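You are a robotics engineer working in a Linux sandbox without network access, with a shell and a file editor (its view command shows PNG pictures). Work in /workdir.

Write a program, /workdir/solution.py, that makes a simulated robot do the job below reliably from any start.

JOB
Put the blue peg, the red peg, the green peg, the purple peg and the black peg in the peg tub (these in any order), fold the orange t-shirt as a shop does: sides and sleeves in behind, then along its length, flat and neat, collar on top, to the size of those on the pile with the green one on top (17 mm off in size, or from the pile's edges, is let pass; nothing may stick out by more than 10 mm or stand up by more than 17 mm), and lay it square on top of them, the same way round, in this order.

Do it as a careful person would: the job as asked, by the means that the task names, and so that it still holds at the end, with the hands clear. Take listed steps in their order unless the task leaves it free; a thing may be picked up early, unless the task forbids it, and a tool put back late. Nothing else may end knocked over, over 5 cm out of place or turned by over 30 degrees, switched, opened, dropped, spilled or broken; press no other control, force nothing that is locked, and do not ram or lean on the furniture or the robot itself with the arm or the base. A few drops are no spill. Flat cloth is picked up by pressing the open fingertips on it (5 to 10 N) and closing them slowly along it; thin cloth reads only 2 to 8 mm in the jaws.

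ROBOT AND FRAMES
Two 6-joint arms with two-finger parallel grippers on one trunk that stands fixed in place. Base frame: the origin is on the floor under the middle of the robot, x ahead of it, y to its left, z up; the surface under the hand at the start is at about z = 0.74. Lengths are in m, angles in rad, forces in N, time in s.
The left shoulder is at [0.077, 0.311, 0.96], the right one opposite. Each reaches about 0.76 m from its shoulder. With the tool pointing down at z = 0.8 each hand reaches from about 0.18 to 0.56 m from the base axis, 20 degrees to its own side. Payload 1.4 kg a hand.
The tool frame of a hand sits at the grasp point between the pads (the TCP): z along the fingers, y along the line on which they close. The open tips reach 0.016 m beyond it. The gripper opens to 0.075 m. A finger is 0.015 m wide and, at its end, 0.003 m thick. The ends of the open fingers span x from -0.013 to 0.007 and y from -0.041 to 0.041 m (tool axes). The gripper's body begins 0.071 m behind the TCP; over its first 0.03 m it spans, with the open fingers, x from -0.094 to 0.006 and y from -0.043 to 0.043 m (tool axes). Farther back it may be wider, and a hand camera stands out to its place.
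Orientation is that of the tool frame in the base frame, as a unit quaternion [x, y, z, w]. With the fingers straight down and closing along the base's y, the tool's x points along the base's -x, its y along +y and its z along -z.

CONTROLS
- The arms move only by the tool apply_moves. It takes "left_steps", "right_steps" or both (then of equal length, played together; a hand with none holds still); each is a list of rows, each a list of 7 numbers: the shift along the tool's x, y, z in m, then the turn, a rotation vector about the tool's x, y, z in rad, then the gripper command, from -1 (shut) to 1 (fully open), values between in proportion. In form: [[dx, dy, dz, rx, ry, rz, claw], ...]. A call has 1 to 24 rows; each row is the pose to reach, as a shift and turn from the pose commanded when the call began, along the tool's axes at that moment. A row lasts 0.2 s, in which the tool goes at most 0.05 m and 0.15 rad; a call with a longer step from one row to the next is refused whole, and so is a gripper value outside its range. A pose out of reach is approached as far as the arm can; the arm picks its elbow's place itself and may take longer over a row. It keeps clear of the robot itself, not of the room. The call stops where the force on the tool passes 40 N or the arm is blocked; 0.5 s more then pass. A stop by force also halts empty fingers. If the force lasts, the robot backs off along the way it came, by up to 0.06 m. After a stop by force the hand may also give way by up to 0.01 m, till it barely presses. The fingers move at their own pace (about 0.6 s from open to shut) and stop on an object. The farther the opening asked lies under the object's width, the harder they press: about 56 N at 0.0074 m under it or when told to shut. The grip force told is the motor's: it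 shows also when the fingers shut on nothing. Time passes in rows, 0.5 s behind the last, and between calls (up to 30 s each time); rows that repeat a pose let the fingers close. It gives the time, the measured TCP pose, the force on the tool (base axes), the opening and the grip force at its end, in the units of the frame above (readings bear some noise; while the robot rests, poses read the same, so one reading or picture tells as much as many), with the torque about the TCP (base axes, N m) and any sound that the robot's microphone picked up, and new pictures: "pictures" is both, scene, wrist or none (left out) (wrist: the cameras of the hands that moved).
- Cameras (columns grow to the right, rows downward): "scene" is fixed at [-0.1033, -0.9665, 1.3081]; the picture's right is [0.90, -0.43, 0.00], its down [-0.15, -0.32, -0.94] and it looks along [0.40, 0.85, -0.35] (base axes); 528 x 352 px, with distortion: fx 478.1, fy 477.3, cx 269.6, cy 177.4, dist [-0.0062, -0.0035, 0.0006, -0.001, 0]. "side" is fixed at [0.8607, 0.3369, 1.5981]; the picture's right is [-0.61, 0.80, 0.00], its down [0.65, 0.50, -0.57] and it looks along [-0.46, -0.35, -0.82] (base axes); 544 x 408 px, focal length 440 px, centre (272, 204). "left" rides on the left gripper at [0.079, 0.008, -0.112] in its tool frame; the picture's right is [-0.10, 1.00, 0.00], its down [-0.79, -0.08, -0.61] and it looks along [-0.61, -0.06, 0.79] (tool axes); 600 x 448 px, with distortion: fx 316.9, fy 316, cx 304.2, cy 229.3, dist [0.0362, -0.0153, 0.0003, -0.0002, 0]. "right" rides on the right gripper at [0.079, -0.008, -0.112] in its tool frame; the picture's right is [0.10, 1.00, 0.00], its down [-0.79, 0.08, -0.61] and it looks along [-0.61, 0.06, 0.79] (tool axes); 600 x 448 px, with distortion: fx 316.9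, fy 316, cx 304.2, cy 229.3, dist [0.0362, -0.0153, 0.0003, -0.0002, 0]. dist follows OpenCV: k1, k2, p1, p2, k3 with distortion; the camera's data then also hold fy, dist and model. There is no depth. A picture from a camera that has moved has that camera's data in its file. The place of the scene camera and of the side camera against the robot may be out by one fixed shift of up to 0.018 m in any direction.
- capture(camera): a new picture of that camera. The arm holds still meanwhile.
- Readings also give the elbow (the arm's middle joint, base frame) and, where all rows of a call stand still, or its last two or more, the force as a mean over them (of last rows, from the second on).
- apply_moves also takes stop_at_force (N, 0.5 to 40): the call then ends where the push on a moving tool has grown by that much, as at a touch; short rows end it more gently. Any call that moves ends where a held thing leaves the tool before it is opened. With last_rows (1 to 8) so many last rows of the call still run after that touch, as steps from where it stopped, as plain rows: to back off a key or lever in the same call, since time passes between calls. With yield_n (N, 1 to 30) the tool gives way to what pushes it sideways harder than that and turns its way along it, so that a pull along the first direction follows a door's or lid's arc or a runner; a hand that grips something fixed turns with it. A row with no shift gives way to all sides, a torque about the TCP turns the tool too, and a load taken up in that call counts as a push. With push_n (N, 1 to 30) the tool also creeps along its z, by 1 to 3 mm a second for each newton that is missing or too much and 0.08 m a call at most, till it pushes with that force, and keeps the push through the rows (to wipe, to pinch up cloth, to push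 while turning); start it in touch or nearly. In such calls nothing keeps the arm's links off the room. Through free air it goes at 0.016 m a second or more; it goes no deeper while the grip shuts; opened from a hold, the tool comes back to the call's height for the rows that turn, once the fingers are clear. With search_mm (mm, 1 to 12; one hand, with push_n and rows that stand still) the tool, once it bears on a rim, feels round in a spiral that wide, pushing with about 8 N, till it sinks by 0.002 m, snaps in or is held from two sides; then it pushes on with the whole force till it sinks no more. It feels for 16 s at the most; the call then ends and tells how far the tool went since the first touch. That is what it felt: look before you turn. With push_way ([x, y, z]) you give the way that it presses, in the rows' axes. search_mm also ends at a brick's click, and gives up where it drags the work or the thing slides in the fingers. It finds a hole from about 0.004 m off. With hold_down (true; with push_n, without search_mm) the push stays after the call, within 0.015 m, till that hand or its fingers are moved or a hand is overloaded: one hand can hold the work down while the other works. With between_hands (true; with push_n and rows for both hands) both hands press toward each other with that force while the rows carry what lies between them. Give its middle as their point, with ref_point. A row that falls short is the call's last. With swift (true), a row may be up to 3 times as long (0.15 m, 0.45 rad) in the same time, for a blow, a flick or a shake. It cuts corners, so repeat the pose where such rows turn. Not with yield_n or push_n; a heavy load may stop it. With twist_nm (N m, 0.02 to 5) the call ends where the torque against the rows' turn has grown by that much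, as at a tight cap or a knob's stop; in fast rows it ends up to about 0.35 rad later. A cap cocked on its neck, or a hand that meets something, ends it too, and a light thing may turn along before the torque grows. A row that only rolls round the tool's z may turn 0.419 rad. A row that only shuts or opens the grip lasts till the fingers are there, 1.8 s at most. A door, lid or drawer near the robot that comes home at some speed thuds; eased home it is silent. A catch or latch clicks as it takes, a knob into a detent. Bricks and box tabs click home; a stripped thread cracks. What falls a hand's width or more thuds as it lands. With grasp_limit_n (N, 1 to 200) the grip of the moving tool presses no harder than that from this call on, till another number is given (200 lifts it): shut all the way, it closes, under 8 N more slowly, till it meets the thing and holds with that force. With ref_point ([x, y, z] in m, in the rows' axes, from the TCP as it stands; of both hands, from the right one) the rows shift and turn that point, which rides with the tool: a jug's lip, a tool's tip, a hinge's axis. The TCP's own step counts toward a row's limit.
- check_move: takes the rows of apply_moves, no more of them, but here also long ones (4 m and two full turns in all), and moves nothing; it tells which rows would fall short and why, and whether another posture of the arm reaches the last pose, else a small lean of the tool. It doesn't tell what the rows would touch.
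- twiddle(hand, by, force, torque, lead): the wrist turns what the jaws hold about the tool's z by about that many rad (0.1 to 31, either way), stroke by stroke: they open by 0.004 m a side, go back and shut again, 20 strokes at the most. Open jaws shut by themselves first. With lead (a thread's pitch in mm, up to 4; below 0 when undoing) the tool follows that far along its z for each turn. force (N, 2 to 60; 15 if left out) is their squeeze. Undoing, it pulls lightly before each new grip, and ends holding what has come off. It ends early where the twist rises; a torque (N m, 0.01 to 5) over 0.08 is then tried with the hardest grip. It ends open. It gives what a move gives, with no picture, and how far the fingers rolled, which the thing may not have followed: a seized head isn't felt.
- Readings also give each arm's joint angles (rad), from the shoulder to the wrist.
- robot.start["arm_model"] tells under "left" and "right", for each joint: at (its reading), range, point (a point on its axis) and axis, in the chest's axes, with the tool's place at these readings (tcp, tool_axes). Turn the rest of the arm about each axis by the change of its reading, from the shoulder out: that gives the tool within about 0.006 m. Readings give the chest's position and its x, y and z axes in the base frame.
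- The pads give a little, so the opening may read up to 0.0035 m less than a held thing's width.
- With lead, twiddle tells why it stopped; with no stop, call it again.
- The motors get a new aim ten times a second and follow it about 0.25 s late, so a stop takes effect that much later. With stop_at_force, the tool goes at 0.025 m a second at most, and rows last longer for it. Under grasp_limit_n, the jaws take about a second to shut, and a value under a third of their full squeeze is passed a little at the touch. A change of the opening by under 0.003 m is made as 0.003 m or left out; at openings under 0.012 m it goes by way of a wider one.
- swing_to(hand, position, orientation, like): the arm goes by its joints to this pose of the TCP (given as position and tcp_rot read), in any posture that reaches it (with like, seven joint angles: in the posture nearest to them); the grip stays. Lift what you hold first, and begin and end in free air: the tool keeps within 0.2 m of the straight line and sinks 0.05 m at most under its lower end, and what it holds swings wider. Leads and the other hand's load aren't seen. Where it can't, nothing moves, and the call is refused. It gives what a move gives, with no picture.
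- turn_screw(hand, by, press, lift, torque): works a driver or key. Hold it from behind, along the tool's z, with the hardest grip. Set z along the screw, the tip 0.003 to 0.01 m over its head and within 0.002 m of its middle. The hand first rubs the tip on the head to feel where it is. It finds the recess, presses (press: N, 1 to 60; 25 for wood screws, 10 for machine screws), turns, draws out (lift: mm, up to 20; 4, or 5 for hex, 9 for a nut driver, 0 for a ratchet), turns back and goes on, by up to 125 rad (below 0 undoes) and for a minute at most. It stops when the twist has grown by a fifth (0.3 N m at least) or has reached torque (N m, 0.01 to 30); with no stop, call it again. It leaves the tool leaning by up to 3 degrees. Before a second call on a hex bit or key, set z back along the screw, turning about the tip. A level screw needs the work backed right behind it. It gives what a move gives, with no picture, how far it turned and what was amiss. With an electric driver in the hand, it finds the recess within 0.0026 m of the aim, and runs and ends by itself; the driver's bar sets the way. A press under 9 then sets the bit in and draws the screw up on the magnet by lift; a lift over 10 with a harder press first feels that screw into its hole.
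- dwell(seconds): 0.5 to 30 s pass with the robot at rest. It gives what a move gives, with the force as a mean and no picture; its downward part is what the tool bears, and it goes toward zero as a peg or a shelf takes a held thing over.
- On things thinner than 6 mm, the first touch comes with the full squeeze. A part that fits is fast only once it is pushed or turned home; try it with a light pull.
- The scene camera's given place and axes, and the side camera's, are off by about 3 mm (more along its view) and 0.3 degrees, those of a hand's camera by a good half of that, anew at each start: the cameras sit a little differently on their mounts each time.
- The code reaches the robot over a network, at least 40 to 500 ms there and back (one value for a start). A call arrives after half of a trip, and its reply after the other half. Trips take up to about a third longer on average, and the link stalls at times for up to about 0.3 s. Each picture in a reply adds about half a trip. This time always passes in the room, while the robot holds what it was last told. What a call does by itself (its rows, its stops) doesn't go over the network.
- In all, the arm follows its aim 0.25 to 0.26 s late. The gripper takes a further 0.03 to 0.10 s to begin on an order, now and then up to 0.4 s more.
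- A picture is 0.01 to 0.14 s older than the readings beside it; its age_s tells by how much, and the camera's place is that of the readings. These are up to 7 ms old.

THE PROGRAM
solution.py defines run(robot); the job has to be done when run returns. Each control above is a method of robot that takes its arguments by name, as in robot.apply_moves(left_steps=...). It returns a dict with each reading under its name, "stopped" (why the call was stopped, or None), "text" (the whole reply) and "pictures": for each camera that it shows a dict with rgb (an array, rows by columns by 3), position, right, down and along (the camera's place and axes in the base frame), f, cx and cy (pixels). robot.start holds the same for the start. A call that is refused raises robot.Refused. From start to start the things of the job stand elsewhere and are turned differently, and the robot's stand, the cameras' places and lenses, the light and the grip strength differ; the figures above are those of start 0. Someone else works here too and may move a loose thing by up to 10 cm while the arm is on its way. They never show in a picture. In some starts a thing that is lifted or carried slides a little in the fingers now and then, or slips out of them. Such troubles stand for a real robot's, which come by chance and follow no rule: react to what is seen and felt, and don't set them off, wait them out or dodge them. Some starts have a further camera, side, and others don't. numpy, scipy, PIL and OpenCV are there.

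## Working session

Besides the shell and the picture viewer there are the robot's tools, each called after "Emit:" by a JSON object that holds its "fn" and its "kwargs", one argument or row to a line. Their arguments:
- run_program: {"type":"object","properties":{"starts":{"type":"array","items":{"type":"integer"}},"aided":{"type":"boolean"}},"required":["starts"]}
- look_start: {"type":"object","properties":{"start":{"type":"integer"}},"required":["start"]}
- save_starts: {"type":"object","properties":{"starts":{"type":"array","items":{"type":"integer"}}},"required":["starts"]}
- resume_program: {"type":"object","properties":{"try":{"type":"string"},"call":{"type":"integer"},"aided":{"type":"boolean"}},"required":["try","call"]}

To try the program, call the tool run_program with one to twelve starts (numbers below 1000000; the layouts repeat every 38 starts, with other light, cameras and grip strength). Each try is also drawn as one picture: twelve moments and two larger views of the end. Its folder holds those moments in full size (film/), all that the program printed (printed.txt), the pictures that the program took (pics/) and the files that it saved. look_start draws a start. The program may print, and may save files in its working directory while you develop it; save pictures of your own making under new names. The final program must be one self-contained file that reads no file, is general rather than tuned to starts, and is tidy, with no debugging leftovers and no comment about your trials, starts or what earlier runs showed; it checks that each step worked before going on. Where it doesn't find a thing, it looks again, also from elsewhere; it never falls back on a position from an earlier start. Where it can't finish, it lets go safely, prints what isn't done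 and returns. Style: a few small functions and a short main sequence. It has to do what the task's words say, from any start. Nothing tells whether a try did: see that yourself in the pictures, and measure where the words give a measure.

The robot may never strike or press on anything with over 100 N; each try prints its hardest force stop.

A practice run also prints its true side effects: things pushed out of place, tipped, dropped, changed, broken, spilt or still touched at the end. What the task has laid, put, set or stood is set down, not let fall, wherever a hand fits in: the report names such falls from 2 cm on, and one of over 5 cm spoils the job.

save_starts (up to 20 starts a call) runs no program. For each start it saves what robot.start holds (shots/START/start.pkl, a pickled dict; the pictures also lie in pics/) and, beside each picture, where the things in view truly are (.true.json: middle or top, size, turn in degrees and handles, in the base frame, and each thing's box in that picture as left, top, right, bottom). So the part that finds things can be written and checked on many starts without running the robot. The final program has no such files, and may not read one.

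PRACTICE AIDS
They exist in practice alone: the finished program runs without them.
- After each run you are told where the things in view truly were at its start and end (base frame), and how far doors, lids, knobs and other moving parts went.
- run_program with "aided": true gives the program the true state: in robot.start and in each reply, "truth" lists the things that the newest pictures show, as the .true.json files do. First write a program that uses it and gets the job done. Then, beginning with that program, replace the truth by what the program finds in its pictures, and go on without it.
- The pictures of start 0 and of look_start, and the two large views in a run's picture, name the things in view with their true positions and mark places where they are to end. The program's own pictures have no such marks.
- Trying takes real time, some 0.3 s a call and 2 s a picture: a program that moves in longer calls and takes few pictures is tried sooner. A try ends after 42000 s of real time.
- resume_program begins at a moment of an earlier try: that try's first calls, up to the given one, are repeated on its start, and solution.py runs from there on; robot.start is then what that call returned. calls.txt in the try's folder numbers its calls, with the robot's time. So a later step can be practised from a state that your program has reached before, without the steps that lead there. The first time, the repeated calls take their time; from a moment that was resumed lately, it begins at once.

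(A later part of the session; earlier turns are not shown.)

```bash
cd /workdir; cat src/b_see.py
```

```text
# ---------------------------------------------------------------- seeing

def table_colour(rgb, known=None):
    """The colour of the bright plain surfaces in a picture, or the known one if it shows few of them."""
    pixels = rgb[::3, ::3].reshape(-1, 3).astype(np.float32) + 1
    plain = pixels[(pixels.min(1) > 0.66 * pixels.max(1)) & (pixels.mean(1) > (60 if known is None else 0.6 * known.mean()))]
    if known is not None and len(plain) < 0.1 * len(pixels):
        return known
    return np.median(plain[plain.sum(1) > 0.85 * np.percentile(plain.sum(1), 90)], 0)


class Picture:
    """A picture of a hand camera. Its place follows the arm's calibration."""

    def __init__(self, data, arm):
        self.arm, self.q = arm, arm.q
        self.colour = cv2.GaussianBlur(data["rgb"].astype(np.float32), (0, 0), 0.8) / table_colour(data["rgb"], arm.white)
        self.K = np.array([[data["f"], 0, data["cx"]], [0, data.get("fy", data["f"]), data["cy"]], [0, 0, 1.0]])
        self.dist = np.array(data.get("dist", np.zeros(5)), float)
        tip, R = arm.chain(self.q)[:2]
        self.mount = R.T @ (data["position"] - tip), R.T @ np.array([data["right"], data["down"], data["along"]]).T

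    def place(self):
        tip, R = self.arm.corrected(self.q)[:2]
        return tip + R @ (self.mount[0] + self.arm.errors[6:9]), R @ rot(self.arm.errors[9:12]) @ self.mount[1]

    def rays(self, pixels):
        if not len(pixels):
            return np.zeros((0, 3))
        flat = cv2.undistortPoints(np.asarray(pixels, float).reshape(-1, 1, 2), self.K, self.dist)[:, 0]
        rays = np.c_[flat, np.ones(len(flat))]
        return rays / np.linalg.norm(rays, axis=1, keepdims=True)

    def ground(self, pixels, z):
        """Where the pixels' rays meet the height z."""
        c, R = self.place()
        d = self.rays(pixels) @ R.T
        return c + d * ((z - c[2]) / np.minimum(d[:, 2], -1e-3))[:, None]

    def sample(self, image, points):
        """An image's values at a grid of base points; NaN where these are not seen."""
        c, R = self.place()
        seen = (points - c) @ R
        flat = seen[..., :2] / np.maximum(seen[..., 2:], 1e-4)
        r2 = np.minimum((flat ** 2).sum(-1, keepdims=True), 3)
        xy = flat * (1 + self.dist[0] * r2 + self.dist[1] * r2 ** 2) * self.K.diagonal()[:2] + self.K[:2, 2]
        xy = np.clip(xy, -9, 2000).astype(np.float32)
        return cv2.remap(np.where(self.hidden, np.nan, image).astype(np.float32), xy[..., 0], xy[..., 1],
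                         cv2.INTER_LINEAR, borderValue=np.nan)

    @cached_property
    def dark(self):
        _, saturation, value = self.hsv
        return (value < 0.2) | ((value < 0.38) & (saturation < 0.45))

    @cached_property
    def hidden(self):
        """The robot's own dark parts and the picture's border."""
        labels = cv2.connectedComponents(self.dark.astype(np.uint8))[1]
        own = np.isin(labels, labels[-1][labels[-1] > 0]).astype(np.uint8)
        own[[0, -1]] = own[:, [0, -1]] = 1
        return cv2.dilate(own, np.ones((7, 7))) > 0

    @cached_property
    def hsv(self):
        return np.moveaxis(cv2.cvtColor(self.colour, cv2.COLOR_RGB2HSV), -1, 0)

    def mask(self, name):
        hue, saturation, value = self.hsv
        if name == "black":
            found = self.dark & (saturation < 0.6) & ~self.hidden
        else:
            middle, reach, least = HUES[name]
            found = (np.abs(wrap(hue - middle, 360)) < reach) & (saturation > least) & (saturation * value > 0.09)
        return cv2.morphologyEx(found.astype(np.uint8), cv2.MORPH_OPEN, np.ones((3, 3)))

    def blobs(self, name, least=100):
        """For each patch of a colour, the pixels of its outline that are seen steeply and not hidden."""
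        found, across = [], np.arange(-4, 5.01, 0.5)
        for c in cv2.findContours(self.mask(name), cv2.RETR_EXTERNAL, cv2.CHAIN_APPROX_NONE)[0]:
            if cv2.contourArea(c) < least:
                continue
            t = (np.roll(c, -3, 0) - np.roll(c, 3, 0))[:, 0]
            keep = ~self.hidden[c[:, 0, 1], c[:, 0, 0]] & t.any(1)
            keep &= (self.rays(c[:, 0]) @ self.place()[1].T)[:, 2] < -0.4
            if keep.sum() < 12:
                continue
            c, n = c[keep, 0], (np.c_[-t[:, 1], t[:, 0]] / np.linalg.norm(t + 1e-6, axis=1, keepdims=True))[keep]
            xy = (c[:, None] + n[:, None] * across[:, None]).astype(np.float32)
            v = cv2.remap(self.colour, xy[..., 0], xy[..., 1], cv2.INTER_LINEAR, borderMode=cv2.BORDER_REPLICATE)
            if name != "black":
                v = v - v.mean(2, keepdims=True)
            step = v[:, :1] - v[:, -1:]
            share = np.clip(((v - v[:, -1:]) * step).sum(2) / ((step ** 2).sum(2) + 1e-6), 0, 1)
            found.append(c + n * (across[0] - 0.25 + 0.5 * share.sum(1, keepdims=True)))
        return found

    @cached_property
    def cloth(self):
        """The outline of the orange shirt, as pixels."""
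        return np.vstack([np.zeros((0, 2))] + self.blobs("orange", 1500))


HUES = {"orange": (23, 11, 0.5), "yellow": (52, 14, 0.5), "green": (135, 45, 0.2),
        "red": (355, 14, 0.5), "blue": (215, 28, 0.4), "purple": (280, 32, 0.3)}


CORNERS = np.array([[0.5, 0.5], [0.5, -0.5], [-0.5, -0.5], [-0.5, 0.5]])
PEG, TUB, RIM = np.array([0.076, 0.022]), np.array([0.123, 0.123]), TABLE + 0.06


def hull(pixels):
    """Those of an outline's pixels that lie on its convex hull."""
    return pixels[nearest_side(pixels, cv2.convexHull(pixels.astype(np.float32))[:, 0])[1] < 1.5]


def fit_box(pic, pixels, heights, size=None):
    """Pose (x, y, yaw along its length) and size of a box that fills an outline between some heights."""
    layers = np.array([pic.ground(pixels, z)[:, :2] for z in heights])
    (x, y), sides, turn = cv2.minAreaRect((layers.mean(0) * 1000).astype(np.float32))
    guess = np.array([x / 1000, y / 1000, rad(turn + 90 * (sides[0] < sides[1])), max(sides) / 1000, min(sides) / 1000])

    def misfit(v):
        return (np.abs(local(v, layers)) - (v[3:] if size is None else np.array(size)) / 2).max(2).min(0)

    best = guess
    for scale in (0.006, 0.0015):
        best = least_squares(lambda v: np.r_[misfit(v), (v - guess) * [0.05, 0.05, 0, 0.05, 0.05]], best, loss="cauchy", f_scale=scale,
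                             x_scale=[1, 1, 10, 1, 1]).x
    return best[:3], best[3:], np.median(np.abs(misfit(best)))


# The shirt's outline as it lies open: distance from the hem, and from the middle line.
HALF = np.array([[0.0, 0.166], [0.267, 0.166], [0.2505, 0.2045], [0.3444, 0.2615], [0.4028, 0.1653],
                 [0.4424, 0.0674], [0.4536, 0.0543], [0.4428, 0.0311], [0.439, 0.0]])
OUTLINE = np.vstack([HALF, HALF[-2::-1] * [1, -1]])
CLOTH = TABLE + 0.002


def match_shirt(pics):
    """The rough pose (middle of the hem, heading to the collar) of the open shirt, and how well it fits."""
    cell = 0.005
    grid = np.stack(np.meshgrid(np.arange(-0.1, 1.2, cell), np.arange(-1.0, 0.6, cell), [CLOTH], indexing="ij"), -1)[:, :, 0]
    seen = np.sign(np.nansum([p.sample(2.0 * p.mask("orange") - 1, grid) for p in pics], 0)).astype(np.float32)
    best = 0, None
    for yaw in rad(np.arange(-40, 41, 4)):
        inside = np.zeros((160, 160), np.uint8)
        cv2.fillPoly(inside, [np.int32(placed((0.2, 0.4, yaw), OUTLINE)[:, 1::-1] / cell)], 1)
        template = 2.0 * inside - cv2.dilate(inside, np.ones((17, 17)))
        _, score, _, (col, row) = cv2.minMaxLoc(cv2.matchTemplate(seen, template.astype(np.float32), cv2.TM_CCORR))
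        if score / np.abs(template).sum() > best[0]:
            best = score / np.abs(template).sum(), np.r_[grid[row, col, :2] + [0.2, 0.4], yaw]
    return best[::-1]


def nearest_side(points, polygon):
    """For each point, the index of the nearest side of a polygon and the distance to it."""
    d = np.roll(polygon, -1, 0) - polygon
    t = np.clip(((points[:, None] - polygon) * d).sum(2) / (d * d).sum(1), 0, 1)
    gap = np.linalg.norm(points[:, None] - polygon - t[..., None] * d, axis=2)
    return gap.argmin(1), gap.min(1)


def calibrate(arm, pics, shirt):
    """Fits an arm's errors and the open shirt's pose to the outlines in that arm's pictures."""
    spread = np.r_[rad([1.0, 0.8, 1.3, 2.5, 2.0, 2.5]), [0.002] * 3, rad([0.3] * 3), [0.003] * 3]

    def misfit(x, views):
        arm.correct(x[3:])
        corners, out = placed(x[:3], OUTLINE, CLOTH), []
        for pic, rays, sides in views:
            c, R = pic.place()
            n = np.cross(corners - c, np.roll(corners, -1, 0) - c)
            out.append(pic.K[0, 0] * ((n / np.linalg.norm(n, axis=1, keepdims=True))[sides] * (rays @ R.T)).sum(1))
        return np.concatenate(out)

    def cost(x, views, scale):
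        e = misfit(x, views)
        return np.r_[0.3 * e / (1 + (e / scale) ** 2) ** 0.3, (x[:3] - shirt) / 0.1, x[3:] / spread]

    x = np.r_[shirt, arm.errors]
    for scale in (20, 8, 3, 1.5, 1.5):
        views = []
        for pic in pics:
            points = local(x[:3], pic.ground(pic.cloth[::6], CLOTH))
            sides, gap = nearest_side(points, OUTLINE)
            views.append((pic, pic.rays(pic.cloth[::6][gap < 0.06]), sides[gap < 0.06]))
        if sum(len(v[1]) for v in views) < 30:
            raise Failed("too little of the shirt is seen")
        x = least_squares(cost, x, args=(views, scale), x_scale=0.01, max_nfev=6).x
    return x[:3], np.median(np.abs(misfit(x, views)))


def align(known, points, pose, step=0.04):
    """The pose near a guess at which a known part of the shirt's outline lies on the seen points."""
    if min(len(known), len(points)) < 30:
        raise Failed("too little of the shirt is seen")
    tree, middle = cKDTree(points[:, :2]), known.mean(0)
    known, best = known[::len(known) // 200 + 1] - middle, np.r_[placed(pose, middle)[:2], pose[2]]
    moves = np.array(list(product((0, -1, 1, -2, 2), repeat=3))) * [1, 1, 2.5]
    while step > 0.0005:
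        best = min(best + step * moves, key=lambda x: np.minimum(tree.query(placed(x, known)[:, :2])[0], step + 0.006).mean())
        step /= 2
    return np.r_[placed(best, -middle)[:2], best[2]]


def frame_round(points, yaw):
    """The pose of the box with a given heading that encloses an outline, and the box's size."""
    low, high = np.percentile(local((0, 0, yaw), points), [1, 99], axis=0)
    return np.r_[placed((0, 0, yaw), (low + high) / 2)[:2], yaw], high - low


def median(values):
    if len(values) < 3:
        raise Failed("an edge of the shirt is not where it should be")
    return np.median(values)


def edge_at(outline, u, side):
    """How far from the middle line an outline lies on one side, about u along it."""
    v = side * outline[np.abs(outline[:, 0] - u) < 0.025, 1]
    return median(v[v > 0.04])


def table_edge(pic, shirt):
    """The x up to which the table is seen to go on in front of the hem."""
    x = shirt[0] - np.arange(0.015, 0.2, 0.002)
    grid = np.stack(np.meshgrid(x, shirt[1] + np.arange(-0.08, 0.08, 0.005), [TABLE]), -1)[:, :, 0]
    light = np.nan_to_num(pic.sample(pic.colour.mean(2), grid))
    ends = np.abs(light[:, 4:] - light[:, :-4]) > 0.07 * light[:, :-4]
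    ends[:, -1] = True
    return np.median(x[ends.argmax(1)[light[:, 0] > 0]]) if light[:, 0].any() else x[0]


def see_pile(pic):
    """Pose (middle, heading to the collar) of the green shirt, or None; its print lies away from the collar."""
    for pixels in sorted(pic.blobs("green", 1500), key=len, reverse=True):
        pose, size, error = fit_box(pic, pixels, TABLE + np.array([0.028, 0.036]))
        spots = np.stack(np.meshgrid(np.linspace(-0.4, 0.4, 60) * size[0], np.linspace(-0.35, 0.35, 30) * size[1]), -1)
        printed = pic.sample(pic.colour[..., 0] > 0.6, placed(pose, spots, TABLE + 0.04)) > 0.5
        if np.abs(size - [0.207, 0.176]).max() < 0.022 and error < 0.004 and printed.any():
            return frame_round(pic.ground(pixels, TABLE + 0.032), wrap(pose[2] + np.pi * (spots[printed, 0].mean() > 0)))[0]
    return None


def see_peg(pic, colour):
    """Pose (middle, heading along it) of a peg that lies on the table, or None."""
    found = []
    for pixels in pic.blobs(colour, 120):
        if np.ptp(pic.ground(pixels, TABLE), axis=0).max() < 0.13:
            pose, size, error = fit_box(pic, hull(pixels), TABLE + np.array([0.002, 0.008, 0.015]))
            around = pic.sample(pic.hsv[2], placed(pose, CORNERS[None] * (PEG + 0.03)))
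            if abs(size[0] - PEG[0]) < 0.016 and abs(size[1] - PEG[1]) < 0.011 and pose[0] > 0.13 and (around > 0.4).sum() > 1:
                found.append((np.abs(size - PEG).sum() + error, pose))
    return min(found, key=lambda f: f[0])[1] if found else None


def see_tub(pic):
    """Pose of the yellow tub, or None."""
    patches = [b for b in pic.blobs("yellow", 300) if np.ptp(pic.ground(b, RIM), axis=0).max() > 0.04]
    if patches:
        pixels = np.vstack(patches)[::2]
        pose, _, error = fit_box(pic, pixels, np.linspace(TABLE + 0.004, RIM, 7), TUB)
        if error < 0.003 and np.ptp(local(pose, pic.ground(pixels, RIM)), axis=0).min() > 0.09:
            return pose
    return None
```

```bash
cd /workdir; cat src/c_pegs.py; cat dev/harness.py dev/x9.py
```

```text
# ---------------------------------------------------------------- finding the things

def find_shirt(rig):
    """The pose of the open shirt; its outline also serves to calibrate both arms."""
    pics = []
    for place, yaw in (((0.42, -0.25), 90), ((0.45, -0.25), -70), ((0.45, 0.0), 70), ((0.55, -0.5), -90)):
        pics.append(rig.overlook(rig.right, place, 0.4, rad(yaw)))
        shirt, score = match_shirt(pics)
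        if score > 0.55 and len(pics) > 1:
            break
    if score < 0.45:
        raise Failed("the orange t-shirt was not found")
    rig.obstacles["beyond the table"] = (0.5, shirt[1] + 1.22, 0), (2.0, 1.0), 2.0
    views = {rig.right: ((0.0, -0.12, 0.3, -80), (0.32, -0.22, 0.23, -10), (0.36, 0.15, 0.28, 30), (0.03, 0.12, 0.24, 50)),
             rig.left: ((0.22, 0.05, 0.4, -90), (0.03, 0.14, 0.23, -60), (0.32, 0.2, 0.24, -40), (0.25, 0.15, 0.35, 20),
                        (0.03, 0.1, 0.3, -130))}
    for arm in (rig.right, rig.left):
        pics = [pic for pic in pics if pic.arm is arm]
        pics += [rig.overlook(arm, placed(shirt, (u, v)), height, rad(yaw)) for u, v, height, yaw in views[arm]]
        fitted, error = calibrate(arm, pics, shirt)
        note(rig, "found", arm.name, fitted, "err", error, "offs", np.degrees(arm.errors[:6]), arm.errors[6:9], arm.errors[12:])
        shirt = fitted if arm is rig.right else shirt
        rig.park(arm)
    return shirt


def search(rig, arm, name, see, places):
    """Looks over one place after another, and then again from another side, till a thing is seen."""
    for yaw, place in product((90, -30), places):
        found = see(rig.overlook(arm, place, 0.4, rad(yaw) * np.sign(arm.bearing(place) + 0.3)))
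        if found is not None:
            return found
    raise Failed(f"the {name} was not found")


# ---------------------------------------------------------------- the pegs

COLOURS = ["blue", "red", "green", "purple", "black"]
SLOTS = [(-0.02, 0), (0.02, 0), (-0.015, 1), (0.015, 1), (0.0, 2)]      # off the tub's middle, and the layer
LEFT = [(0.08, 0.35), (0.3, 0.36), (0.08, 0.5), (0.08, 0.15), (0.33, 0.52), (0.33, 0.15)]     # places to search, from the hem


def cheapest(options, fits, what):
    """The cheapest of some (cost, position, orientation) that fits."""
    for _, p, R in sorted(options, key=lambda o: o[0]):
        if fits(p, R):
            return p, R
    raise Failed(f"{what} is out of reach")


def mouth(p, R):
    """The place over the tub's rim from which the hand goes down to p."""
    return at(p, RIM + 0.02) - 0.008 * at(R[:, 2], 0)


def tub_pose(arm, tub, slot, axis=None):
    """The hand's pose for setting a peg, whose axis in the hand is given, down in a slot of the tub."""
    fingers = np.array([[x, y * (0.016 + 0.28 * s), -s] for s in np.arange(0, 0.09, 0.01) for x in (0.009, -0.01 - 0.9 * s) for y in (-1, 1)])
    options, out = [], arm.bearing(tub)
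    for turn, tilt in product(rad(np.arange(-40, 41, 10)), rad(np.arange(0, 56, 5))):
        R = pointing(out + turn, tilt)
        slant = 0.0 if axis is None else abs(R[2] @ axis)
        ends = np.outer([-1, 1], R[:, 0] * PEG[0] / 2 / np.linalg.norm(R[:2, 0]))
        for along, share, lift in product((0, 0.007, 0.014), (1, 0.7), (0, 0.008, 0.016, 0.03)):
            p = placed((*tub[:2], out + turn), (along, share * slot[0]), TABLE + 0.009 + 0.015 * slot[1] + slant * PEG[0] / 2 + lift)
            low = p + fingers @ R.T
            room = 0.058 - np.abs(local(tub, np.vstack([low[low[:, 2] < RIM], p + ends, mouth(p, R) + ends]))).max()
            if room > 0.003:
                options.append((lift + 0.03 * slant + 0.01 * abs(tilt - 0.3) + 0.005 * abs(turn) + 0.02 * (1 - share)
                                + 3 * max(0.013 - room, 0), p, R))
    return cheapest(options, lambda p, R: arm.reaches(p, R) and arm.reaches(mouth(p, R), R), "the tub")


def peg_pose(arm, peg, tilt):
    """The hand's pose for taking a peg across its width, with about the given tilt."""
    options = [(abs(t - tilt) + 2 * abs(side) + 0.1 * abs(wrap(yaw - arm.bearing(peg))), at(peg, TABLE + 0.005 + 0.004 * abs(t)), pointing(yaw, t, side))
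               for yaw, t, side in product((peg[2], peg[2] + np.pi), rad(np.arange(-35, 41, 5)), rad(np.arange(-30, 31, 10)))]
    return cheapest(options, lambda p, R: arm.reaches(p, R) and arm.reaches(p + 0.024 * UP, R), "a peg")


def take_peg(rig, arm, colour, peg, tilt):
    """Takes a peg after a close look; gives its axis in the hand, or None if it is not held."""
    for _ in range(3):
        R = peg_pose(arm, peg, tilt)[1]
        before, peg = peg, see_peg(rig.overlook(arm, peg, 0.235, angle(-R[:, 0])), colour)
        note(rig, colour, before, peg)
        if peg is None:
            return None
        if np.linalg.norm(peg[:2] - before[:2]) < 0.02:
            break
    p, R = peg_pose(arm, peg, tilt)
    rig.go(arm, p + 0.024 * UP, R, 0.046)
    rig.settle(arm, within=0.003)
    arm.line(p, pace=0.008).stay().stay(4, gap=0.0)
    rig.play()
    note(rig, "grip", arm=arm)
    arm.line(arm.goal()[0] + 0.025 * UP).line(arm.above(*arm.goal()))
    rig.play()
    return R.T @ heading(peg[2]) if 0.01 < arm.opening < 0.03 else None


def see_tub_again(rig, arm, tub, places):
    """The tub's pose from close by."""
    for _ in range(3):
        before, tub = tub, see_tub(rig.overlook(arm, tub, 0.27, arm.bearing(tub)))
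        note(rig, "tub", before, tub, arm=arm)
        if tub is None:
            tub = search(rig, arm, "peg tub", see_tub, [before, *places])
        rig.obstacles["tub"] = tub, TUB, RIM
        if np.linalg.norm(tub[:2] - before[:2]) < 0.025:
            break
    return tub


def put_peg(rig, arm, slot, axis, places):
    """Sets the held peg down in the tub; tells whether it stayed in the hand till then."""
    for attempt in range(3):
        tub = see_tub_again(rig, arm, rig.obstacles["tub"][0], places)
        p, R = tub_pose(arm, tub, (slot[0] / (1 + attempt), slot[1]), axis)
        if arm.opening < 0.01:
            return False
        arm.swing(arm.above(p, R), R).line(mouth(p, R))
        if rig.settle(arm, within=0.003):
            arm.line(p, pace=0.012).stay()
            rig.play()
        note(rig, "down", p, arm=arm)
        held, inside = arm.opening > 0.01, np.linalg.norm(arm.pose()[0] - p) < 0.022 + 0.008 * attempt
        if inside:
            arm.stay(3, gap=max(arm.opening, 0.015) + 0.009)
        arm.line(mouth(p, R), R, pace=0.02).line(arm.above(p, R))
        rig.play()
        if inside:
            return held
    raise Failed("a peg could not be lowered into the tub")


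def clear_pegs(rig, shirt):
    """Puts every peg that lies on the table in the tub."""
    arm, places = rig.left, placed(shirt, LEFT)
    rig.obstacles["tub"] = search(rig, arm, "peg tub", see_tub, places[1:]), TUB, RIM
    left, known, tries = set(COLOURS), {}, dict.fromkeys(COLOURS, 0)

    def see_pegs(pic):
        seen = {colour: see_peg(pic, colour) for colour in COLOURS}
        known.update({c: peg for c, peg in seen.items() if peg is not None and np.abs(local(rig.obstacles["tub"][0], peg)).max() > 0.065})
        return known or None

    while left:
        if not known:
            search(rig, arm, " and the ".join(f"{colour} peg" for colour in left), see_pegs, places)
        left |= set(known)
        tub, slot = rig.obstacles["tub"][0], SLOTS[-len(left)]
        colour = min(known, key=lambda c: (tries[c], np.linalg.norm(known[c][:2] - tub[:2])))
        tries[colour] += 1
        if tries[colour] > 5:
            raise Failed(f"not in the tub: {', '.join(left)}")
        axis = take_peg(rig, arm, colour, known.pop(colour), np.arccos(-tub_pose(arm, tub, slot)[1][2, 2]) / tries[colour])
        if axis is not None and put_peg(rig, arm, slot, axis, places):
            left.remove(colour)
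        arm.gap = OPEN
        if not left:
            see_pegs(rig.overlook(arm, tub, 0.4, -np.pi / 2))
            left = set(known)
    rig.park(arm)


# ---------------------------------------------------------------- development harness
import os, pickle, time, traceback
np.set_printoptions(precision=4, suppress=True, linewidth=200)
T0 = time.time()
def say(*a):
    with open('dev.txt', 'a') as f:
        print('[%5.1f|%4.0f]' % (Spy.t, time.time() - T0), *[round(float(x), 4) if isinstance(x, (float, np.floating)) else x for x in a], file=f)
class Spy:
    t = 0.0
    def __init__(s, robot):
        Spy.me = s; s.r = robot; s.start = robot.start; s.Refused = robot.Refused; s.n = 0; s.log = []; s.truth = robot.start.get('truth'); s.last = robot.start
    def __getattr__(s, name):
        f = getattr(s.r, name)
        def call(**kw):
            r = f(**kw); s.n += 1
            Spy.t = r.get('t', Spy.t); s.truth = r.get('truth', s.truth)
            if 'left_opening' in r: s.last = r
            if r.get('stopped'): say('STOPPED', s.n, r['stopped'][:90])
            elif 'out of reach' in r.get('text', ''): say('SHORT', s.n, r['text'].split('as the arm can:')[-1].split('\n')[0][:100])
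            s.log.append((name, dict(kw), {k: v for k, v in r.items() if k != 'pictures'}))
            return r
        return call
def start_no():
    import re
    m = re.search(r'start(\d+)', os.getcwd()); return int(m.group(1)) if m else 0
SNAP = [0]
def ortho(pic, z=0.745, x=(0.12, 0.84), y=(-0.9, 0.15), res=0.0015):
    X, Y = np.meshgrid(np.arange(x[1], x[0], -res), np.arange(y[1], y[0], -res), indexing='ij')
    G = np.stack([X, Y, np.full(X.shape, z)], -1)
    return np.nan_to_num(np.dstack([pic.sample(pic.colour[..., k], G) for k in (2, 1, 0)]) * 215).clip(0, 255).astype(np.uint8)
def keep(im, tag):
    SNAP[0] += 1; cv2.imwrite('s%02d_%s.jpg' % (SNAP[0], tag), im, [1, 93])
def note(rig, tag, *a, arm=None, snap=False, pics=(), truth=None):
    r = Spy.me
    for t in (r.truth or []) if truth else []:
        if truth + ' t-shirt' in t['name']: a += ('TRUE', t['centre'][:2], t.get('yaw', ''))
    if arm:
        p, R = arm.pose(); g, G = arm.goal(); h = arm.name
        a += ('err', ((p - g) * 1000).round(1), 'tilt %.0f' % np.degrees(np.arccos(-R[2, 2])), 'Fz', r.last[h + '_contact_force'][2], 'open', arm.opening, 'grip', r.last[h + '_gripper_force'])
    if pics and r.truth:
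        a += tuple('top %.3f' % t['top_z'] for t in r.truth if 'orange' in t['name'])
    say('#%d' % r.n, tag, *a)
    if snap: keep(r.capture(camera=arm.name)['pictures'][arm.name]['rgb'][..., ::-1], tag)
    for p in pics: keep((p.colour[..., ::-1] * 215).clip(0, 255).astype(np.uint8), tag)
def run(robot):
    spy = Spy(robot)
    try:
        experiment(spy)
    except Exception:
        say([l for l in traceback.format_exc().split('\n') if l.startswith('Failed')], traceback.format_exc()[-700:]); print(traceback.format_exc()[-200:])
    finally:
        pickle.dump((robot.start, spy.log), open('log.pkl', 'wb'))
def save(rig, tag, **kw):
    """State for a later resume."""
    arms = {a.name: {k: v for k, v in a.__dict__.items() if k != 'obstacles'} for a in rig.arms}
    pickle.dump((rig.robot.n, arms, rig.obstacles, kw), open(tag + '.pkl', 'wb')); say('saved', tag, 'call', rig.robot.n)
def restore(robot, run, tag):
    n, arms, obstacles, kw = pickle.load(open('/workdir/runs/%s/%s.pkl' % (run, tag), 'rb'))
    rig = Rig.__new__(Rig); rig.robot, rig.obstacles, rig.arms = robot, obstacles, []
    for name in ('left', 'right'):
        a = Arm.__new__(Arm); a.__dict__.update(arms[name]); a.obstacles = obstacles; rig.arms.append(a)
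    rig.left, rig.right = rig.arms; robot.n = n
    robot.last = [r for _, _, r in pickle.load(open('/workdir/runs/%s/log.pkl' % run, 'rb'))[1][:n] if 'left_opening' in r][-1]
    return rig, kw

def probe(rig, pile):
    out = []
    for arm in (rig.right, rig.left):
        p = placed(pile, (-0.09, arm.side * 0.07), PILE_TOP + 0.035)
        rig.go(arm, p, stance(arm, p, pile[2] - arm.side * np.pi / 2, arm.side * 15, 25, 25), OPEN)
        pic = rig.look(arm); blobs = pic.blobs('green', 1500)
        try:
            pts = local(pile, pic.ground(max(blobs, key=len), TABLE + 0.03))
            out.append([median(pts[(np.abs(arm.side * pts[:, 1] - 0.06) < 0.015) & (pts[:, 0] < -0.07), 0]), arm.side * edge_at(pts, -0.06, arm.side)])
        except Exception as e:
            out.append([np.nan] * 2)
    return np.ravel(out)

ORDER = [1, 35, 21, 33, 11, 34, 27, 0, 17, 24, 10, 25]
def experiment(robot):
    k = ORDER.index(start_no() % 38) if start_no() % 38 in ORDER else 0
    P.update(fold_gap=(0.045, 0.038)[k % 2], sweep=(0.04, 0.04, 0.055)[k % 3], good=0.008); say(P)
    rig = Rig(robot)
    rig.park(rig.left)
    shirt = find_shirt(rig)
    try:
        clear_pegs(rig, shirt)
    except Failed as e:
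        say('PEGS FAILED', e); put_down(rig); rig.park(rig.left)
    say('pegs done', '#%d' % robot.n)
    find_pile(rig, placed(shirt, [(0.17, -0.42), (0.17, -0.55), (0.0, -0.45), (0.33, -0.45)]))
    shirt, outline = see_shirt(rig, shirt, RIM_POINTS)
    edge = table_edge(rig.overlook(rig.right, shirt, 0.35, rad(-80)), shirt)
    for side in (-1, 1):
        shirt, outline = fold_side(rig, shirt, outline, side, edge)
    save(rig, 'strip', shirt=shirt, outline=outline, edge=edge)
    packet = fold_length(rig, shirt, outline, edge); save(rig, 'packet', packet=packet, edge=edge)
    stack(rig, packet, edge)
    rig.park(rig.right)
    say('FINISHED')
```

```bash
cd /workdir; cat src/c_cloth.py
```

```text
# ---------------------------------------------------------------- handling cloth

P = dict(hem_line=0.089, tip_line=0.097, high=0.27, lend=0.405, side_gap=0.034, hem_gap=0.034, fold_gap=0.045, down=0.022, sweep=0.04)
PACKET = np.array([0.229, 0.189])
PILE_TOP = TABLE + 0.042
NARROW = 0.016                                  # with this opening the fingers hide little of a picture
BESIDE = 0.007                                  # how far beside an edge the outer fingertip is set down


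def retry(step, times=3):
    """Repeats a step that fails."""
    for _ in range(times - 1):
        try:
            return step()
        except Failed as e:
            note(None, "RETRY", e)
    return step()


def stance(arm, p, yaw, side=0, tilt=0, least=-25):
    """The hand's orientation nearest to a wanted one (in degrees) with which it reaches a place and the air above it."""
    options = [(abs(t - tilt - 1) + 2 * abs(turn) + 1.5 * abs(lean), t, turn, lean)
               for t, turn, lean in product(range(least, 56, 5), (0, -12, 12, -25, 25), (0, -10, 10, -20, 20, -35, 35))]
    for _, t, turn, lean in sorted(options):
        R = pointing(yaw + rad(turn), rad(t), rad(side + lean))
        if arm.reaches(p, R) and arm.reaches(p + 0.02 * UP - 0.02 * R[:, 2], R):
            return R
    raise Failed(f"the place {np.round(p[:2], 2)} is out of the {arm.name} arm's reach")


def hover(rig, arm, p, R, z):
    """The shirt's outline, taken to lie at the height z, from just above a place that the hand is going to touch."""
    rig.go(arm, p + 0.03 * UP - 0.03 * R[:, 2], R, OPEN)
    pic = rig.look(arm)
    return pic.ground(pic.cloth, z)


def touch(rig, hands, gap, press, rise):
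    """Sets the open fingertips of one hand or both down from a small height and presses them on."""
    for arm, (p, R) in hands.items():
        if np.linalg.norm(arm.goal()[0] - p) > 0.12:
            rig.go(arm, p + (rise + 0.015) * UP - 0.02 * R[:, 2], R, gap)
    for arm, (p, R) in hands.items():
        arm.line(p + rise * UP, R, gap, pace=0.02)
    rig.settle(*hands)
    for arm, (p, R) in hands.items():
        arm.line(p, R, pace=0.008).stay(press=press)
    rig.play()
    for arm in hands:
        note(rig, "touch", arm=arm, snap=len(hands) > 1)


def holding(arms, least=0.0008):
    return all(least < arm.opening < 0.015 for arm in arms)


def let_go(rig, arms, onward, gap=0.02, sweep=0.025):
    """Opens the fingers and strokes what they held flat."""
    for arm in arms:
        p = arm.goal()[0]
        arm.line(p + 0.004 * onward, gap=gap).line(p + 0.008 * onward).line(p + sweep * onward + 0.006 * UP, pace=0.01)
        arm.line(p + (sweep + 0.005) * onward + 0.04 * UP)
    rig.play()


def put_down(rig):
    """Lowers whatever the hands still hold, and opens them."""
    for arm in rig.arms:
        p = arm.goal()[0]
        if arm.gap == 0 and arm.opening > 0.0008:
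            tops = [box[2] for box in rig.obstacles.values() if box[2] < TRAVEL and box_distance(at(p, 0)[None], *box)[0] < 0.03]
            with suppress(Failed):
                arm.line(at(p, max([TABLE, *tops]) + 0.02), pace=0.015)
    rig.play()
    for arm in rig.arms:
        if arm.gap == 0:
            arm.stay(3, gap=0.04)
    rig.play()


def pinch(rig, hands, inward, gap, rise, least):
    """Pinches edges up: one fingertip goes down beside the edge and closes on the other, which holds the cloth."""
    across = {arm: at(R[:, 1], 0) * np.sign(R[:, 1] @ inward) for arm, (_, R) in hands.items()}
    inner = {arm: edge + (gap - BESIDE) * across[arm] for arm, (edge, _) in hands.items()}
    touch(rig, {arm: (inner[arm] - gap / 2 * across[arm], hands[arm][1]) for arm in hands}, gap, 4.0, rise)
    for i, width in enumerate([*np.linspace(gap, 0.013, int((gap - 0.013) / 0.007) + 2)[1:], 0, 0, 0]):
        for arm in hands:
            arm.step(inner[arm] - max(width / 2, 0.002) * across[arm], hands[arm][1], width, 4.0 - 0.4 * (i % 2))
    done = rig.play()
    for arm in hands:
        note(rig, "shut", arm=arm, snap=len(hands) > 1)
    if not (done and holding(hands, least)):
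        let_go(rig, hands, -inward)
        raise Failed("the shirt could not be pinched")


def drag(rig, start, end, spot, z, press):
    """Presses the open fingertips on a spot of a thing and slides that from one pose to another; gives the pose aimed at."""
    arm, turn, options = rig.right, end[2] - start[2], []
    first, last = placed(start, spot, z), placed(end, spot, z)

    def tilts(p, yaw):
        return [t for t in rad(sorted(range(-25, 56, 5), key=abs))
                if arm.reaches(p, pointing(yaw, t)) and arm.reaches(p + 0.03 * UP, pointing(yaw, t))]

    for off in rad(np.arange(-60, 61, 12)):
        yaw = (arm.bearing(first) + arm.bearing(last) - turn) / 2 + off
        options += [(abs(a) + abs(b) + 0.1 * abs(off), yaw, a, b) for a, b in product(tilts(first, yaw)[:1], tilts(last, yaw + turn)[:1])]
    if abs(turn) > 1 and min(options, default=[1])[0] > 0.6:
        return drag(rig, start, np.r_[end[:2], start[2] + turn / 3], spot, z, press)
    if not options:
        raise Failed(f"the way from {np.round(start[:2], 2)} to {np.round(end[:2], 2)} is out of reach")
    _, yaw, a, b = min(options)
    touch(rig, {arm: (first, pointing(yaw, a))}, OPEN, press, 0.016 if z < TABLE + 0.01 else 0.03)
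    for s in np.linspace(0, 1, int(max(np.linalg.norm(last - first) / 0.012, abs(turn) / 0.08)) + 2)[1:]:
        arm.step(placed(start + s * (end - start), spot, z), pointing(yaw + 1.025 * s * turn, a + s * (b - a)), press=press)
    arm.stay(press=0.9 * press)
    if rig.play():
        note(rig, "lag", arm=arm)
        with suppress(Failed):
            arm.line(last + at(last - arm.pose()[0], 0), press=press, pace=0.008).stay(press=0.9 * press)
        rig.play()
    note(rig, "dragged", last - arm.pose()[0], arm=arm)
    here = at(arm.pose()[0], z)
    arm.line(here).line(here + 0.03 * UP)
    rig.play()
    return end


class Hold:
    """Both hands pinch the end of the folded shirt that lies away from its collar."""

    def __init__(self, rig, pose, outline, z, gap):
        self.rig, self.grips, self.offsets = rig, {}, {}
        end, ahead, hands = np.percentile(outline[:, 0], 3), heading(pose[2]), {}

        def grip(points, side):
            v = edge_at(points, end + 0.05, side) - 0.022
            return median(points[(np.abs(side * points[:, 1] - v) < 0.012) & (np.abs(points[:, 0] - end) < 0.04), 0]), side * v

        for arm in (rig.right, rig.left):
            side = self.side(arm, pose)
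            u, v = grip(outline, side)
            p = placed(pose, (u, v), z + 0.001)
            R = self.facing(arm, p + 0.012 * ahead, pose, 4)
            seen = placed(pose, grip(local(pose, hover(rig, arm, p + 0.012 * ahead + 0.01 * UP, R, z + 0.005)), side), p[2])
            note(rig, "grip", arm.name, np.array([u, v]), "offset", seen - p)
            if np.linalg.norm(seen - p) > 0.025:
                raise Failed("the shirt has moved")
            self.grips[arm], self.offsets[arm], hands[arm] = (u + gap - BESIDE, side * v), seen - p, (seen, R)
        self.u = np.mean([u for u, _ in self.grips.values()])
        pinch(rig, hands, ahead, gap, 0.028, 0.002)

    @staticmethod
    def side(arm, frame):
        return arm.side * np.sign(np.cos(frame[2]))

    def facing(self, arm, p, frame, lean):
        """The hand points to the shirt's middle line, leaning out of the other hand's way."""
        side = self.side(arm, frame)
        return stance(arm, p, frame[2] - side * np.pi / 2, side * lean, 25, 25)

    def carry(self, frame, *ways):
        """Takes the hands through some (place along a frame, height, slope in degrees at which the cloth hangs from them)."""
        for u, z, slope in ways:
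            cos, sin = heading(rad(slope))[:2]
            ends = {arm: placed(frame, (u + (depth - self.u) * cos, self.side(arm, frame) * v), z - (depth - self.u) * sin) + self.offsets[arm]
                    for arm, (depth, v) in self.grips.items()}
            count = int(max(np.linalg.norm(p - arm.goal()[0]) for arm, p in ends.items()) / 0.016) + 1
            for arm, p in ends.items():
                (p0, R0), R = arm.goal(), self.facing(arm, p, frame, 5 + 17 * cos)
                for s in np.arange(1, count + 1) / count:
                    arm.step(p0 + s * (p - p0), blend(R0, R, s))
        done = self.rig.play()
        for arm in self.grips:
            note(self.rig, "carried", done, arm=arm, snap=True)
        return done


# ---------------------------------------------------------------- folding the shirt

ALONG = 0.02, 0.34                              # how far from the hem the fold lines are given
RIM_POINTS = np.vstack([np.linspace(a, b, int(np.linalg.norm(b - a) / 0.005) + 2) for a, b in zip(OUTLINE, np.roll(OUTLINE, -1, 0))])


def see_shirt(rig, shirt, known):
    """The shirt's pose, found by a known part of its outline, and its whole outline in that frame."""
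    rig.park(rig.left)
    for _ in range(3):
        pics = [rig.overlook(rig.right, placed(shirt, (0.22, 0.11 * side)), 0.39, -side * rad(75), NARROW) for side in (1, -1)]
        points = np.vstack([pic.ground(pic.cloth, TABLE + 0.004) for pic in pics])
        before, shirt = shirt, align(known, points, shirt)
        note(rig, "shirt", shirt, shirt - before, pics=pics)
        if np.linalg.norm(shirt[:2] - before[:2]) < 0.04:
            break
    return shirt, local(shirt, points)


def bring_near(rig, shirt, outline, edge, too_far):
    """Slides the shirt, as far as there is room, till it is within easy reach; gives its new pose, or None if it stays."""
    rim = placed(shirt, outline[::15])
    hem = min(rim[:, 0])

    def room(shift):
        return min(box_distance(rim + shift, *rig.obstacles[name]).min() for name in ("pile", "tub"))

    def cost(shift):
        overhang = max(min(edge + 0.01, hem), 0.245) - hem - shift[0]
        return (max(too_far(shift), 0) + 0.2 * np.linalg.norm(shift) + 0.015 * shift.any()
                + 3 * max(overhang, 0) + 3 * max(least - room(shift), 0))

    least = min(0.04, room(0))
    shift = min((np.array([x, y, 0]) / 100 for x, y in product(range(-12, 10), range(-14, 21))), key=cost)
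    note(rig, "slide", shift, "edge", edge, "room", room(0), room(shift), "far", too_far(0 * shift), too_far(shift))
    if not shift.any():
        return None
    right, left = edge_at(outline, 0.13, -1), edge_at(outline, 0.13, 1)
    way = local((0, 0, shirt[2]), shift / np.linalg.norm(shift))
    lead = min(0.15, ((left + right) / 2 - 0.06) / (abs(way[1]) + 1e-6))
    return drag(rig, shirt, shirt + shift, (0.23, 0.4 * (left - right)) + lead * way, CLOTH, 3.0)


def fold_corner(rig, shirt, side, guess, corner, lines, least):
    """Pinches the outline near a guess and lays it over the fold line, as the given corner of the open shirt or as it lies."""
    arm, inward, gap = rig.right, -side * heading(shirt[2] + np.pi / 2), P["side_gap"]
    outward, within, along, slack = (135, 0.04, 0.02, 0.01) if guess[0] < 0.07 else (76, 0.07, -0.003, 0.006)
    guess = placed(shirt, np.multiply(guess, [1, side]), CLOTH)
    points = hover(rig, arm, guess, stance(arm, guess + 0.015 * inward, shirt[2], -4 * side), CLOTH)
    points = points[np.linalg.norm(points - guess, axis=1) < within]
    if len(points) < 10:
        raise Failed("a corner of the shirt is not where it should be")
    seen = points[np.argsort(points @ heading(shirt[2] + side * rad(outward)))[-3:]].mean(0)
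    corner = local(shirt, seen) * [1, side] if corner is None else corner
    line = np.interp(corner[0], ALONG, lines)
    note(rig, "corner", side, corner, "line", line, "off", local(shirt, seen) - local(shirt, guess))
    place = at(seen, TABLE + 0.001) + along * heading(shirt[2])
    R0 = stance(arm, place + 0.012 * inward, shirt[2], -4 * side)
    pinch(rig, {arm: (place, R0)}, inward, gap, 0.016, least)
    start, flap = arm.goal()[0], max(corner[1] + BESIDE - gap - line, 0.015)
    end = placed(shirt, (corner[0] + along, side * (line - flap + slack)), TABLE + (0.02 if side > 0 and flap > 0.1 else 0.012))
    R1 = stance(arm, end, shirt[2], 15 * side)
    for a in np.linspace(0, np.pi, int(np.linalg.norm(end - start) / 0.015) + 2)[1:]:
        share = 0.3 * (1 - np.cos(a)) + 0.4 * a / np.pi
        arm.line(start + share * (end - start) + 0.7 * flap * np.sin(a) * UP, blend(R0, R1, share))
    if not rig.play() and holding([arm]):
        arm.line(end, R1, pace=0.015)
        rig.play()
    note(rig, "laid", arm=arm)
    let_go(rig, [arm], inward)


def sticking_out(outline, side, lines):
    """What is left to fold on one side, as (where it lies, which corner of the open shirt it is, if known)."""
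    points = outline * [1, side]
    out = points[points[:, 1] > np.interp(points[:, 0], ALONG, lines) + 0.022]
    sleeve = out[out[:, 0] > 0.2]
    if len(out) < 15:
        return []
    if (np.linalg.norm(out - HALF[0], axis=1) < 0.015).any() and (sleeve[:, 1] > 0.22).any():
        return [(HALF[0], HALF[0]), ((0.315, 0.245), HALF[3])]
    tip = sleeve[sleeve[:, 1].argmax()] if len(sleeve) > 15 else out[(out @ [-0.4, 1]).argmax()]
    return [(tip, HALF[0] if tip[0] < 0.07 else HALF[3] if tip[1] > 0.2 else None)]


def fold_side(rig, shirt, outline, side, edge):
    """Folds one side and its sleeve in, then whatever still sticks out; the second side makes up the width."""
    lines, sleeves = np.array([P["hem_line"], P["tip_line"]]), [(0.32, 0.25), (0.32, 0.25 * side)]
    known = RIM_POINTS[RIM_POINTS[:, 1] > -0.04] if side < 0 else outline[outline[:, 1] < 0.06]
    moved = bring_near(rig, shirt, outline, edge, lambda shift: max(rig.right.span(p + shift) for p in placed(shirt, sleeves)) - 0.63)
    if moved is not None:
        shirt, outline = see_shirt(rig, moved, known)
    if side > 0:
        off = np.array([edge_at(outline, 0.07, -1), edge_at(outline, 0.31, -1)]) - lines + [0, 0.003]
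        lines -= np.clip(0.65 * off, -0.015, 0.012)
        note(rig, "right edge off", off)
    for attempt in range(7):
        jobs = sticking_out(outline, side, lines)
        if not jobs:
            return shirt, outline
        try:
            for job in jobs:
                fold_corner(rig, shirt, side, *job, lines, 0.0015 if attempt < 2 else 0.0008)
        except Failed as e:
            note(rig, "RETRY", e)
        shirt, outline = see_shirt(rig, shirt, known)
    raise Failed("a side of the shirt would not stay folded in")


def centred(shirt, outline):
    """The frame along the middle of the shirt with its sides folded, and the outline in it."""
    stations = np.array([0.04, 0.13, 0.22, 0.31, 0.39])
    right, left = (np.array([edge_at(outline, u, side) for u in stations]) for side in (-1, 1))
    slope, middle = np.polyfit(stations, (left - right) / 2, 1)
    note(None, "strip", right, left, "length", np.percentile(outline[:, 0], [3, 99.5]))
    return np.r_[placed(shirt, (0, middle))[:2], shirt[2] + slope], local((0, middle, slope), outline)


def fold_length(rig, strip, outline, edge):
    """Lifts the hem with both hands, which draws the shirt nearer, and lays it on the shoulders; gives the packet's rough pose."""
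    fold = max(edge + 0.04, 0.27)
    moved = bring_near(rig, strip, outline, edge, lambda shift: rig.left.span((fold + 0.17, strip[1] + shift[1] + 0.07)) - 0.58)

    def take():
        pose, rim = centred(*see_shirt(rig, strip if moved is None else moved, outline))
        return pose, rim, Hold(rig, pose, rim, TABLE, P["hem_gap"])

    strip, outline, hold = retry(take)
    back = hold.u + fold - 0.04 - strip[0]
    hold.carry(strip, (hold.u + 0.02, TABLE + 0.1, 70), (back, TABLE + P["high"], 85))
    hold.carry(strip, (back + 0.03, TABLE + 0.17, 110), (back + 0.12, TABLE + 0.1, 140))
    pic = rig.look(rig.right)
    guess = np.r_[placed(strip, (fold - 0.22 - strip[0], 0))[:2], strip[2]]
    base = align(outline[(outline[:, 0] > 0.3) & (outline[:, 1] < 0.07)], pic.ground(pic.cloth, TABLE + 0.004) - hold.offsets[rig.right], guess, 0.02)
    note(rig, "base", local(guess, placed(base, (0.4, 0))) - (0.4, 0), base[2] - guess[2], pics=[pic])
    end = P["lend"] + 0.005 - hold.u
    hold.carry(base, (end - 0.02, TABLE + 0.04, 170), (end, TABLE + 0.025, 180))
    rig.settle(*rig.arms, within=0.004)
    let_go(rig, rig.arms, heading(base[2]))
    return np.r_[placed(base, (0.34, 0))[:2], base[2]]


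# ---------------------------------------------------------------- onto the pile

def find_pile(rig, places):
    """The pose of the pile's top shirt, from straight above it."""
    rig.obstacles.pop("pile", None)
    pile = search(rig, rig.right, "pile with the green t-shirt", see_pile, places)
    again = see_pile(rig.overlook(rig.right, pile, 0.4, pile[2] - np.pi / 2, NARROW))
    pile = pile if again is None else again
    rig.obstacles["pile"] = pile, PACKET, PILE_TOP
    note(rig, "pile", pile, truth="green")
    return pile


def see_packet(rig, guess, z):
    """Pose (middle, heading to the collar), size and outline of the folded shirt that lies on the height z."""
    rig.park(rig.left)
    for _ in range(3):
        pic = rig.overlook(rig.right, guess, 0.355 + z - TABLE, wrap(guess[2], np.pi) + (np.pi / 2 if z == TABLE else -np.pi / 2), NARROW)
        if len(pic.cloth) < 100:
            raise Failed("the folded shirt was not found")
        box = fit_box(pic, pic.cloth[::2], z + np.array([0.004, 0.016]))
        points = pic.ground(pic.cloth, z + 0.012)
        before, (guess, size) = guess, frame_round(points, guess[2] + wrap(box[0][2] - guess[2], np.pi / 2))
        note(rig, "packet", guess, size, "fit", box[1], box[2], pics=[pic], truth="orange")
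        if np.linalg.norm(guess[:2] - before[:2]) < 0.025:
            break
    return guess, size, local(guess, points)


def move_to(rig, see, pose, goal, z, within):
    """Slides a folded thing, with the fingertips pressed on it at the height z, till it is seen near a goal."""
    for attempt in range(4):
        if np.linalg.norm(pose[:2] - goal[:2]) < within + 0.003 * attempt and abs(pose[2] - goal[2]) < 8 * within + 0.03 * attempt:
            return pose
        far = max(pose, goal, key=rig.right.span)
        spot = local((0, 0, far[2]), -np.clip(rig.right.span(far) - 0.53, 0, 0.055) * heading(rig.right.bearing(far)))
        pose = see(drag(rig, pose, goal, spot, z, 5.5))
    if np.linalg.norm(pose[:2] - goal[:2]) > 0.04 or abs(pose[2] - goal[2]) > rad(22):
        raise Failed(f"a folded shirt could not be slid to {np.round(goal[:2], 2)}")
    return pose


def work_places(rig, edge):
    """Poses side by side for the folded shirt, turned round, and for the pile, in which both hands reach them."""
    def cost(p):
        room = box_distance(at(p, TABLE)[None], *rig.obstacles["tub"])[0]
        return p[0] - p[1] + 5 * max(0.16 - room, 0) + 5 * max(rig.right.span(p) - 0.46, 0)

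    x, y = min(np.array(list(product(max(edge + 0.1, 0.335) + np.arange(0, 0.06, 0.01), np.arange(-0.2, 0.01, 0.01)))), key=cost)
    return np.array([x, y, np.pi]), np.array([max(edge + 0.105, 0.385), y - 0.225, 0.0])


def lay_on_pile(rig, packet, z, pile):
    """Lifts the folded shirt by its fold and lays it on the pile, collar end first; gives its pose and size there."""
    def take():
        pose, size, outline = see_packet(rig, packet, z)
        return pose, size[0] / 2, Hold(rig, pose, outline, z, P["fold_gap"])

    packet, half, hold = retry(take)
    hang = half - hold.u + 0.005
    top = PILE_TOP + hang + 0.03
    hold.carry(packet, (hold.u + 0.003, z + 0.05, 30), (-0.02, top, 90))
    hold.carry(pile, (half, top, 80), (half - 0.005, top - 0.055, 75))
    hold.carry(pile, (half - 0.07, PILE_TOP + 0.6 * hang, 50), (hold.u + 0.03, PILE_TOP + 0.05, 20), (hold.u, PILE_TOP + P["down"], 0))
    rig.settle(*rig.arms, within=0.003)
    for arm in rig.arms:
        note(rig, "down", arm=arm)
    let_go(rig, rig.arms, -heading(pile[2]), 0.025, P["sweep"])
    return see_packet(rig, pile, PILE_TOP)[:2]


def stack(rig, packet, edge):
    """Brings the pile within reach of both hands, lays the folded shirt over onto it, and slides it back."""
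    turned, near = work_places(rig, edge)
    packet = move_to(rig, lambda guess: see_packet(rig, guess, TABLE)[0], see_packet(rig, packet, TABLE)[0], turned, TABLE + 0.015, 0.02)
    home = pile = find_pile(rig, [rig.obstacles["pile"][0]])
    see, top = lambda guess: find_pile(rig, [guess, home]), PILE_TOP
    try:
        pile = move_to(rig, see, pile, near, top, 0.018)
        note(rig, "probe", probe(rig, pile))
        save(rig, "near", packet=packet, pile=pile, home=home)
        aim, z = np.r_[placed(pile, (0, 0.003))[:2], pile[2]], TABLE
        for attempt in range(3):
            packet, size = lay_on_pile(rig, packet, z, aim)
            see, top, z = lambda guess: see_packet(rig, guess, PILE_TOP)[0], PILE_TOP + 0.018, PILE_TOP
            u, v = np.abs(local(aim, packet))
            note(rig, "LAID", local(aim, packet), np.degrees(packet[2] - aim[2]), size)
            if max(u, v + 0.1 * abs(packet[2] - aim[2])) < P.get("good", 0.008) + 0.002 * attempt:
                break
    finally:
        put_down(rig)
        rig.park(rig.left)
        move_to(rig, see, see(pile), home, top, 0.027)
```

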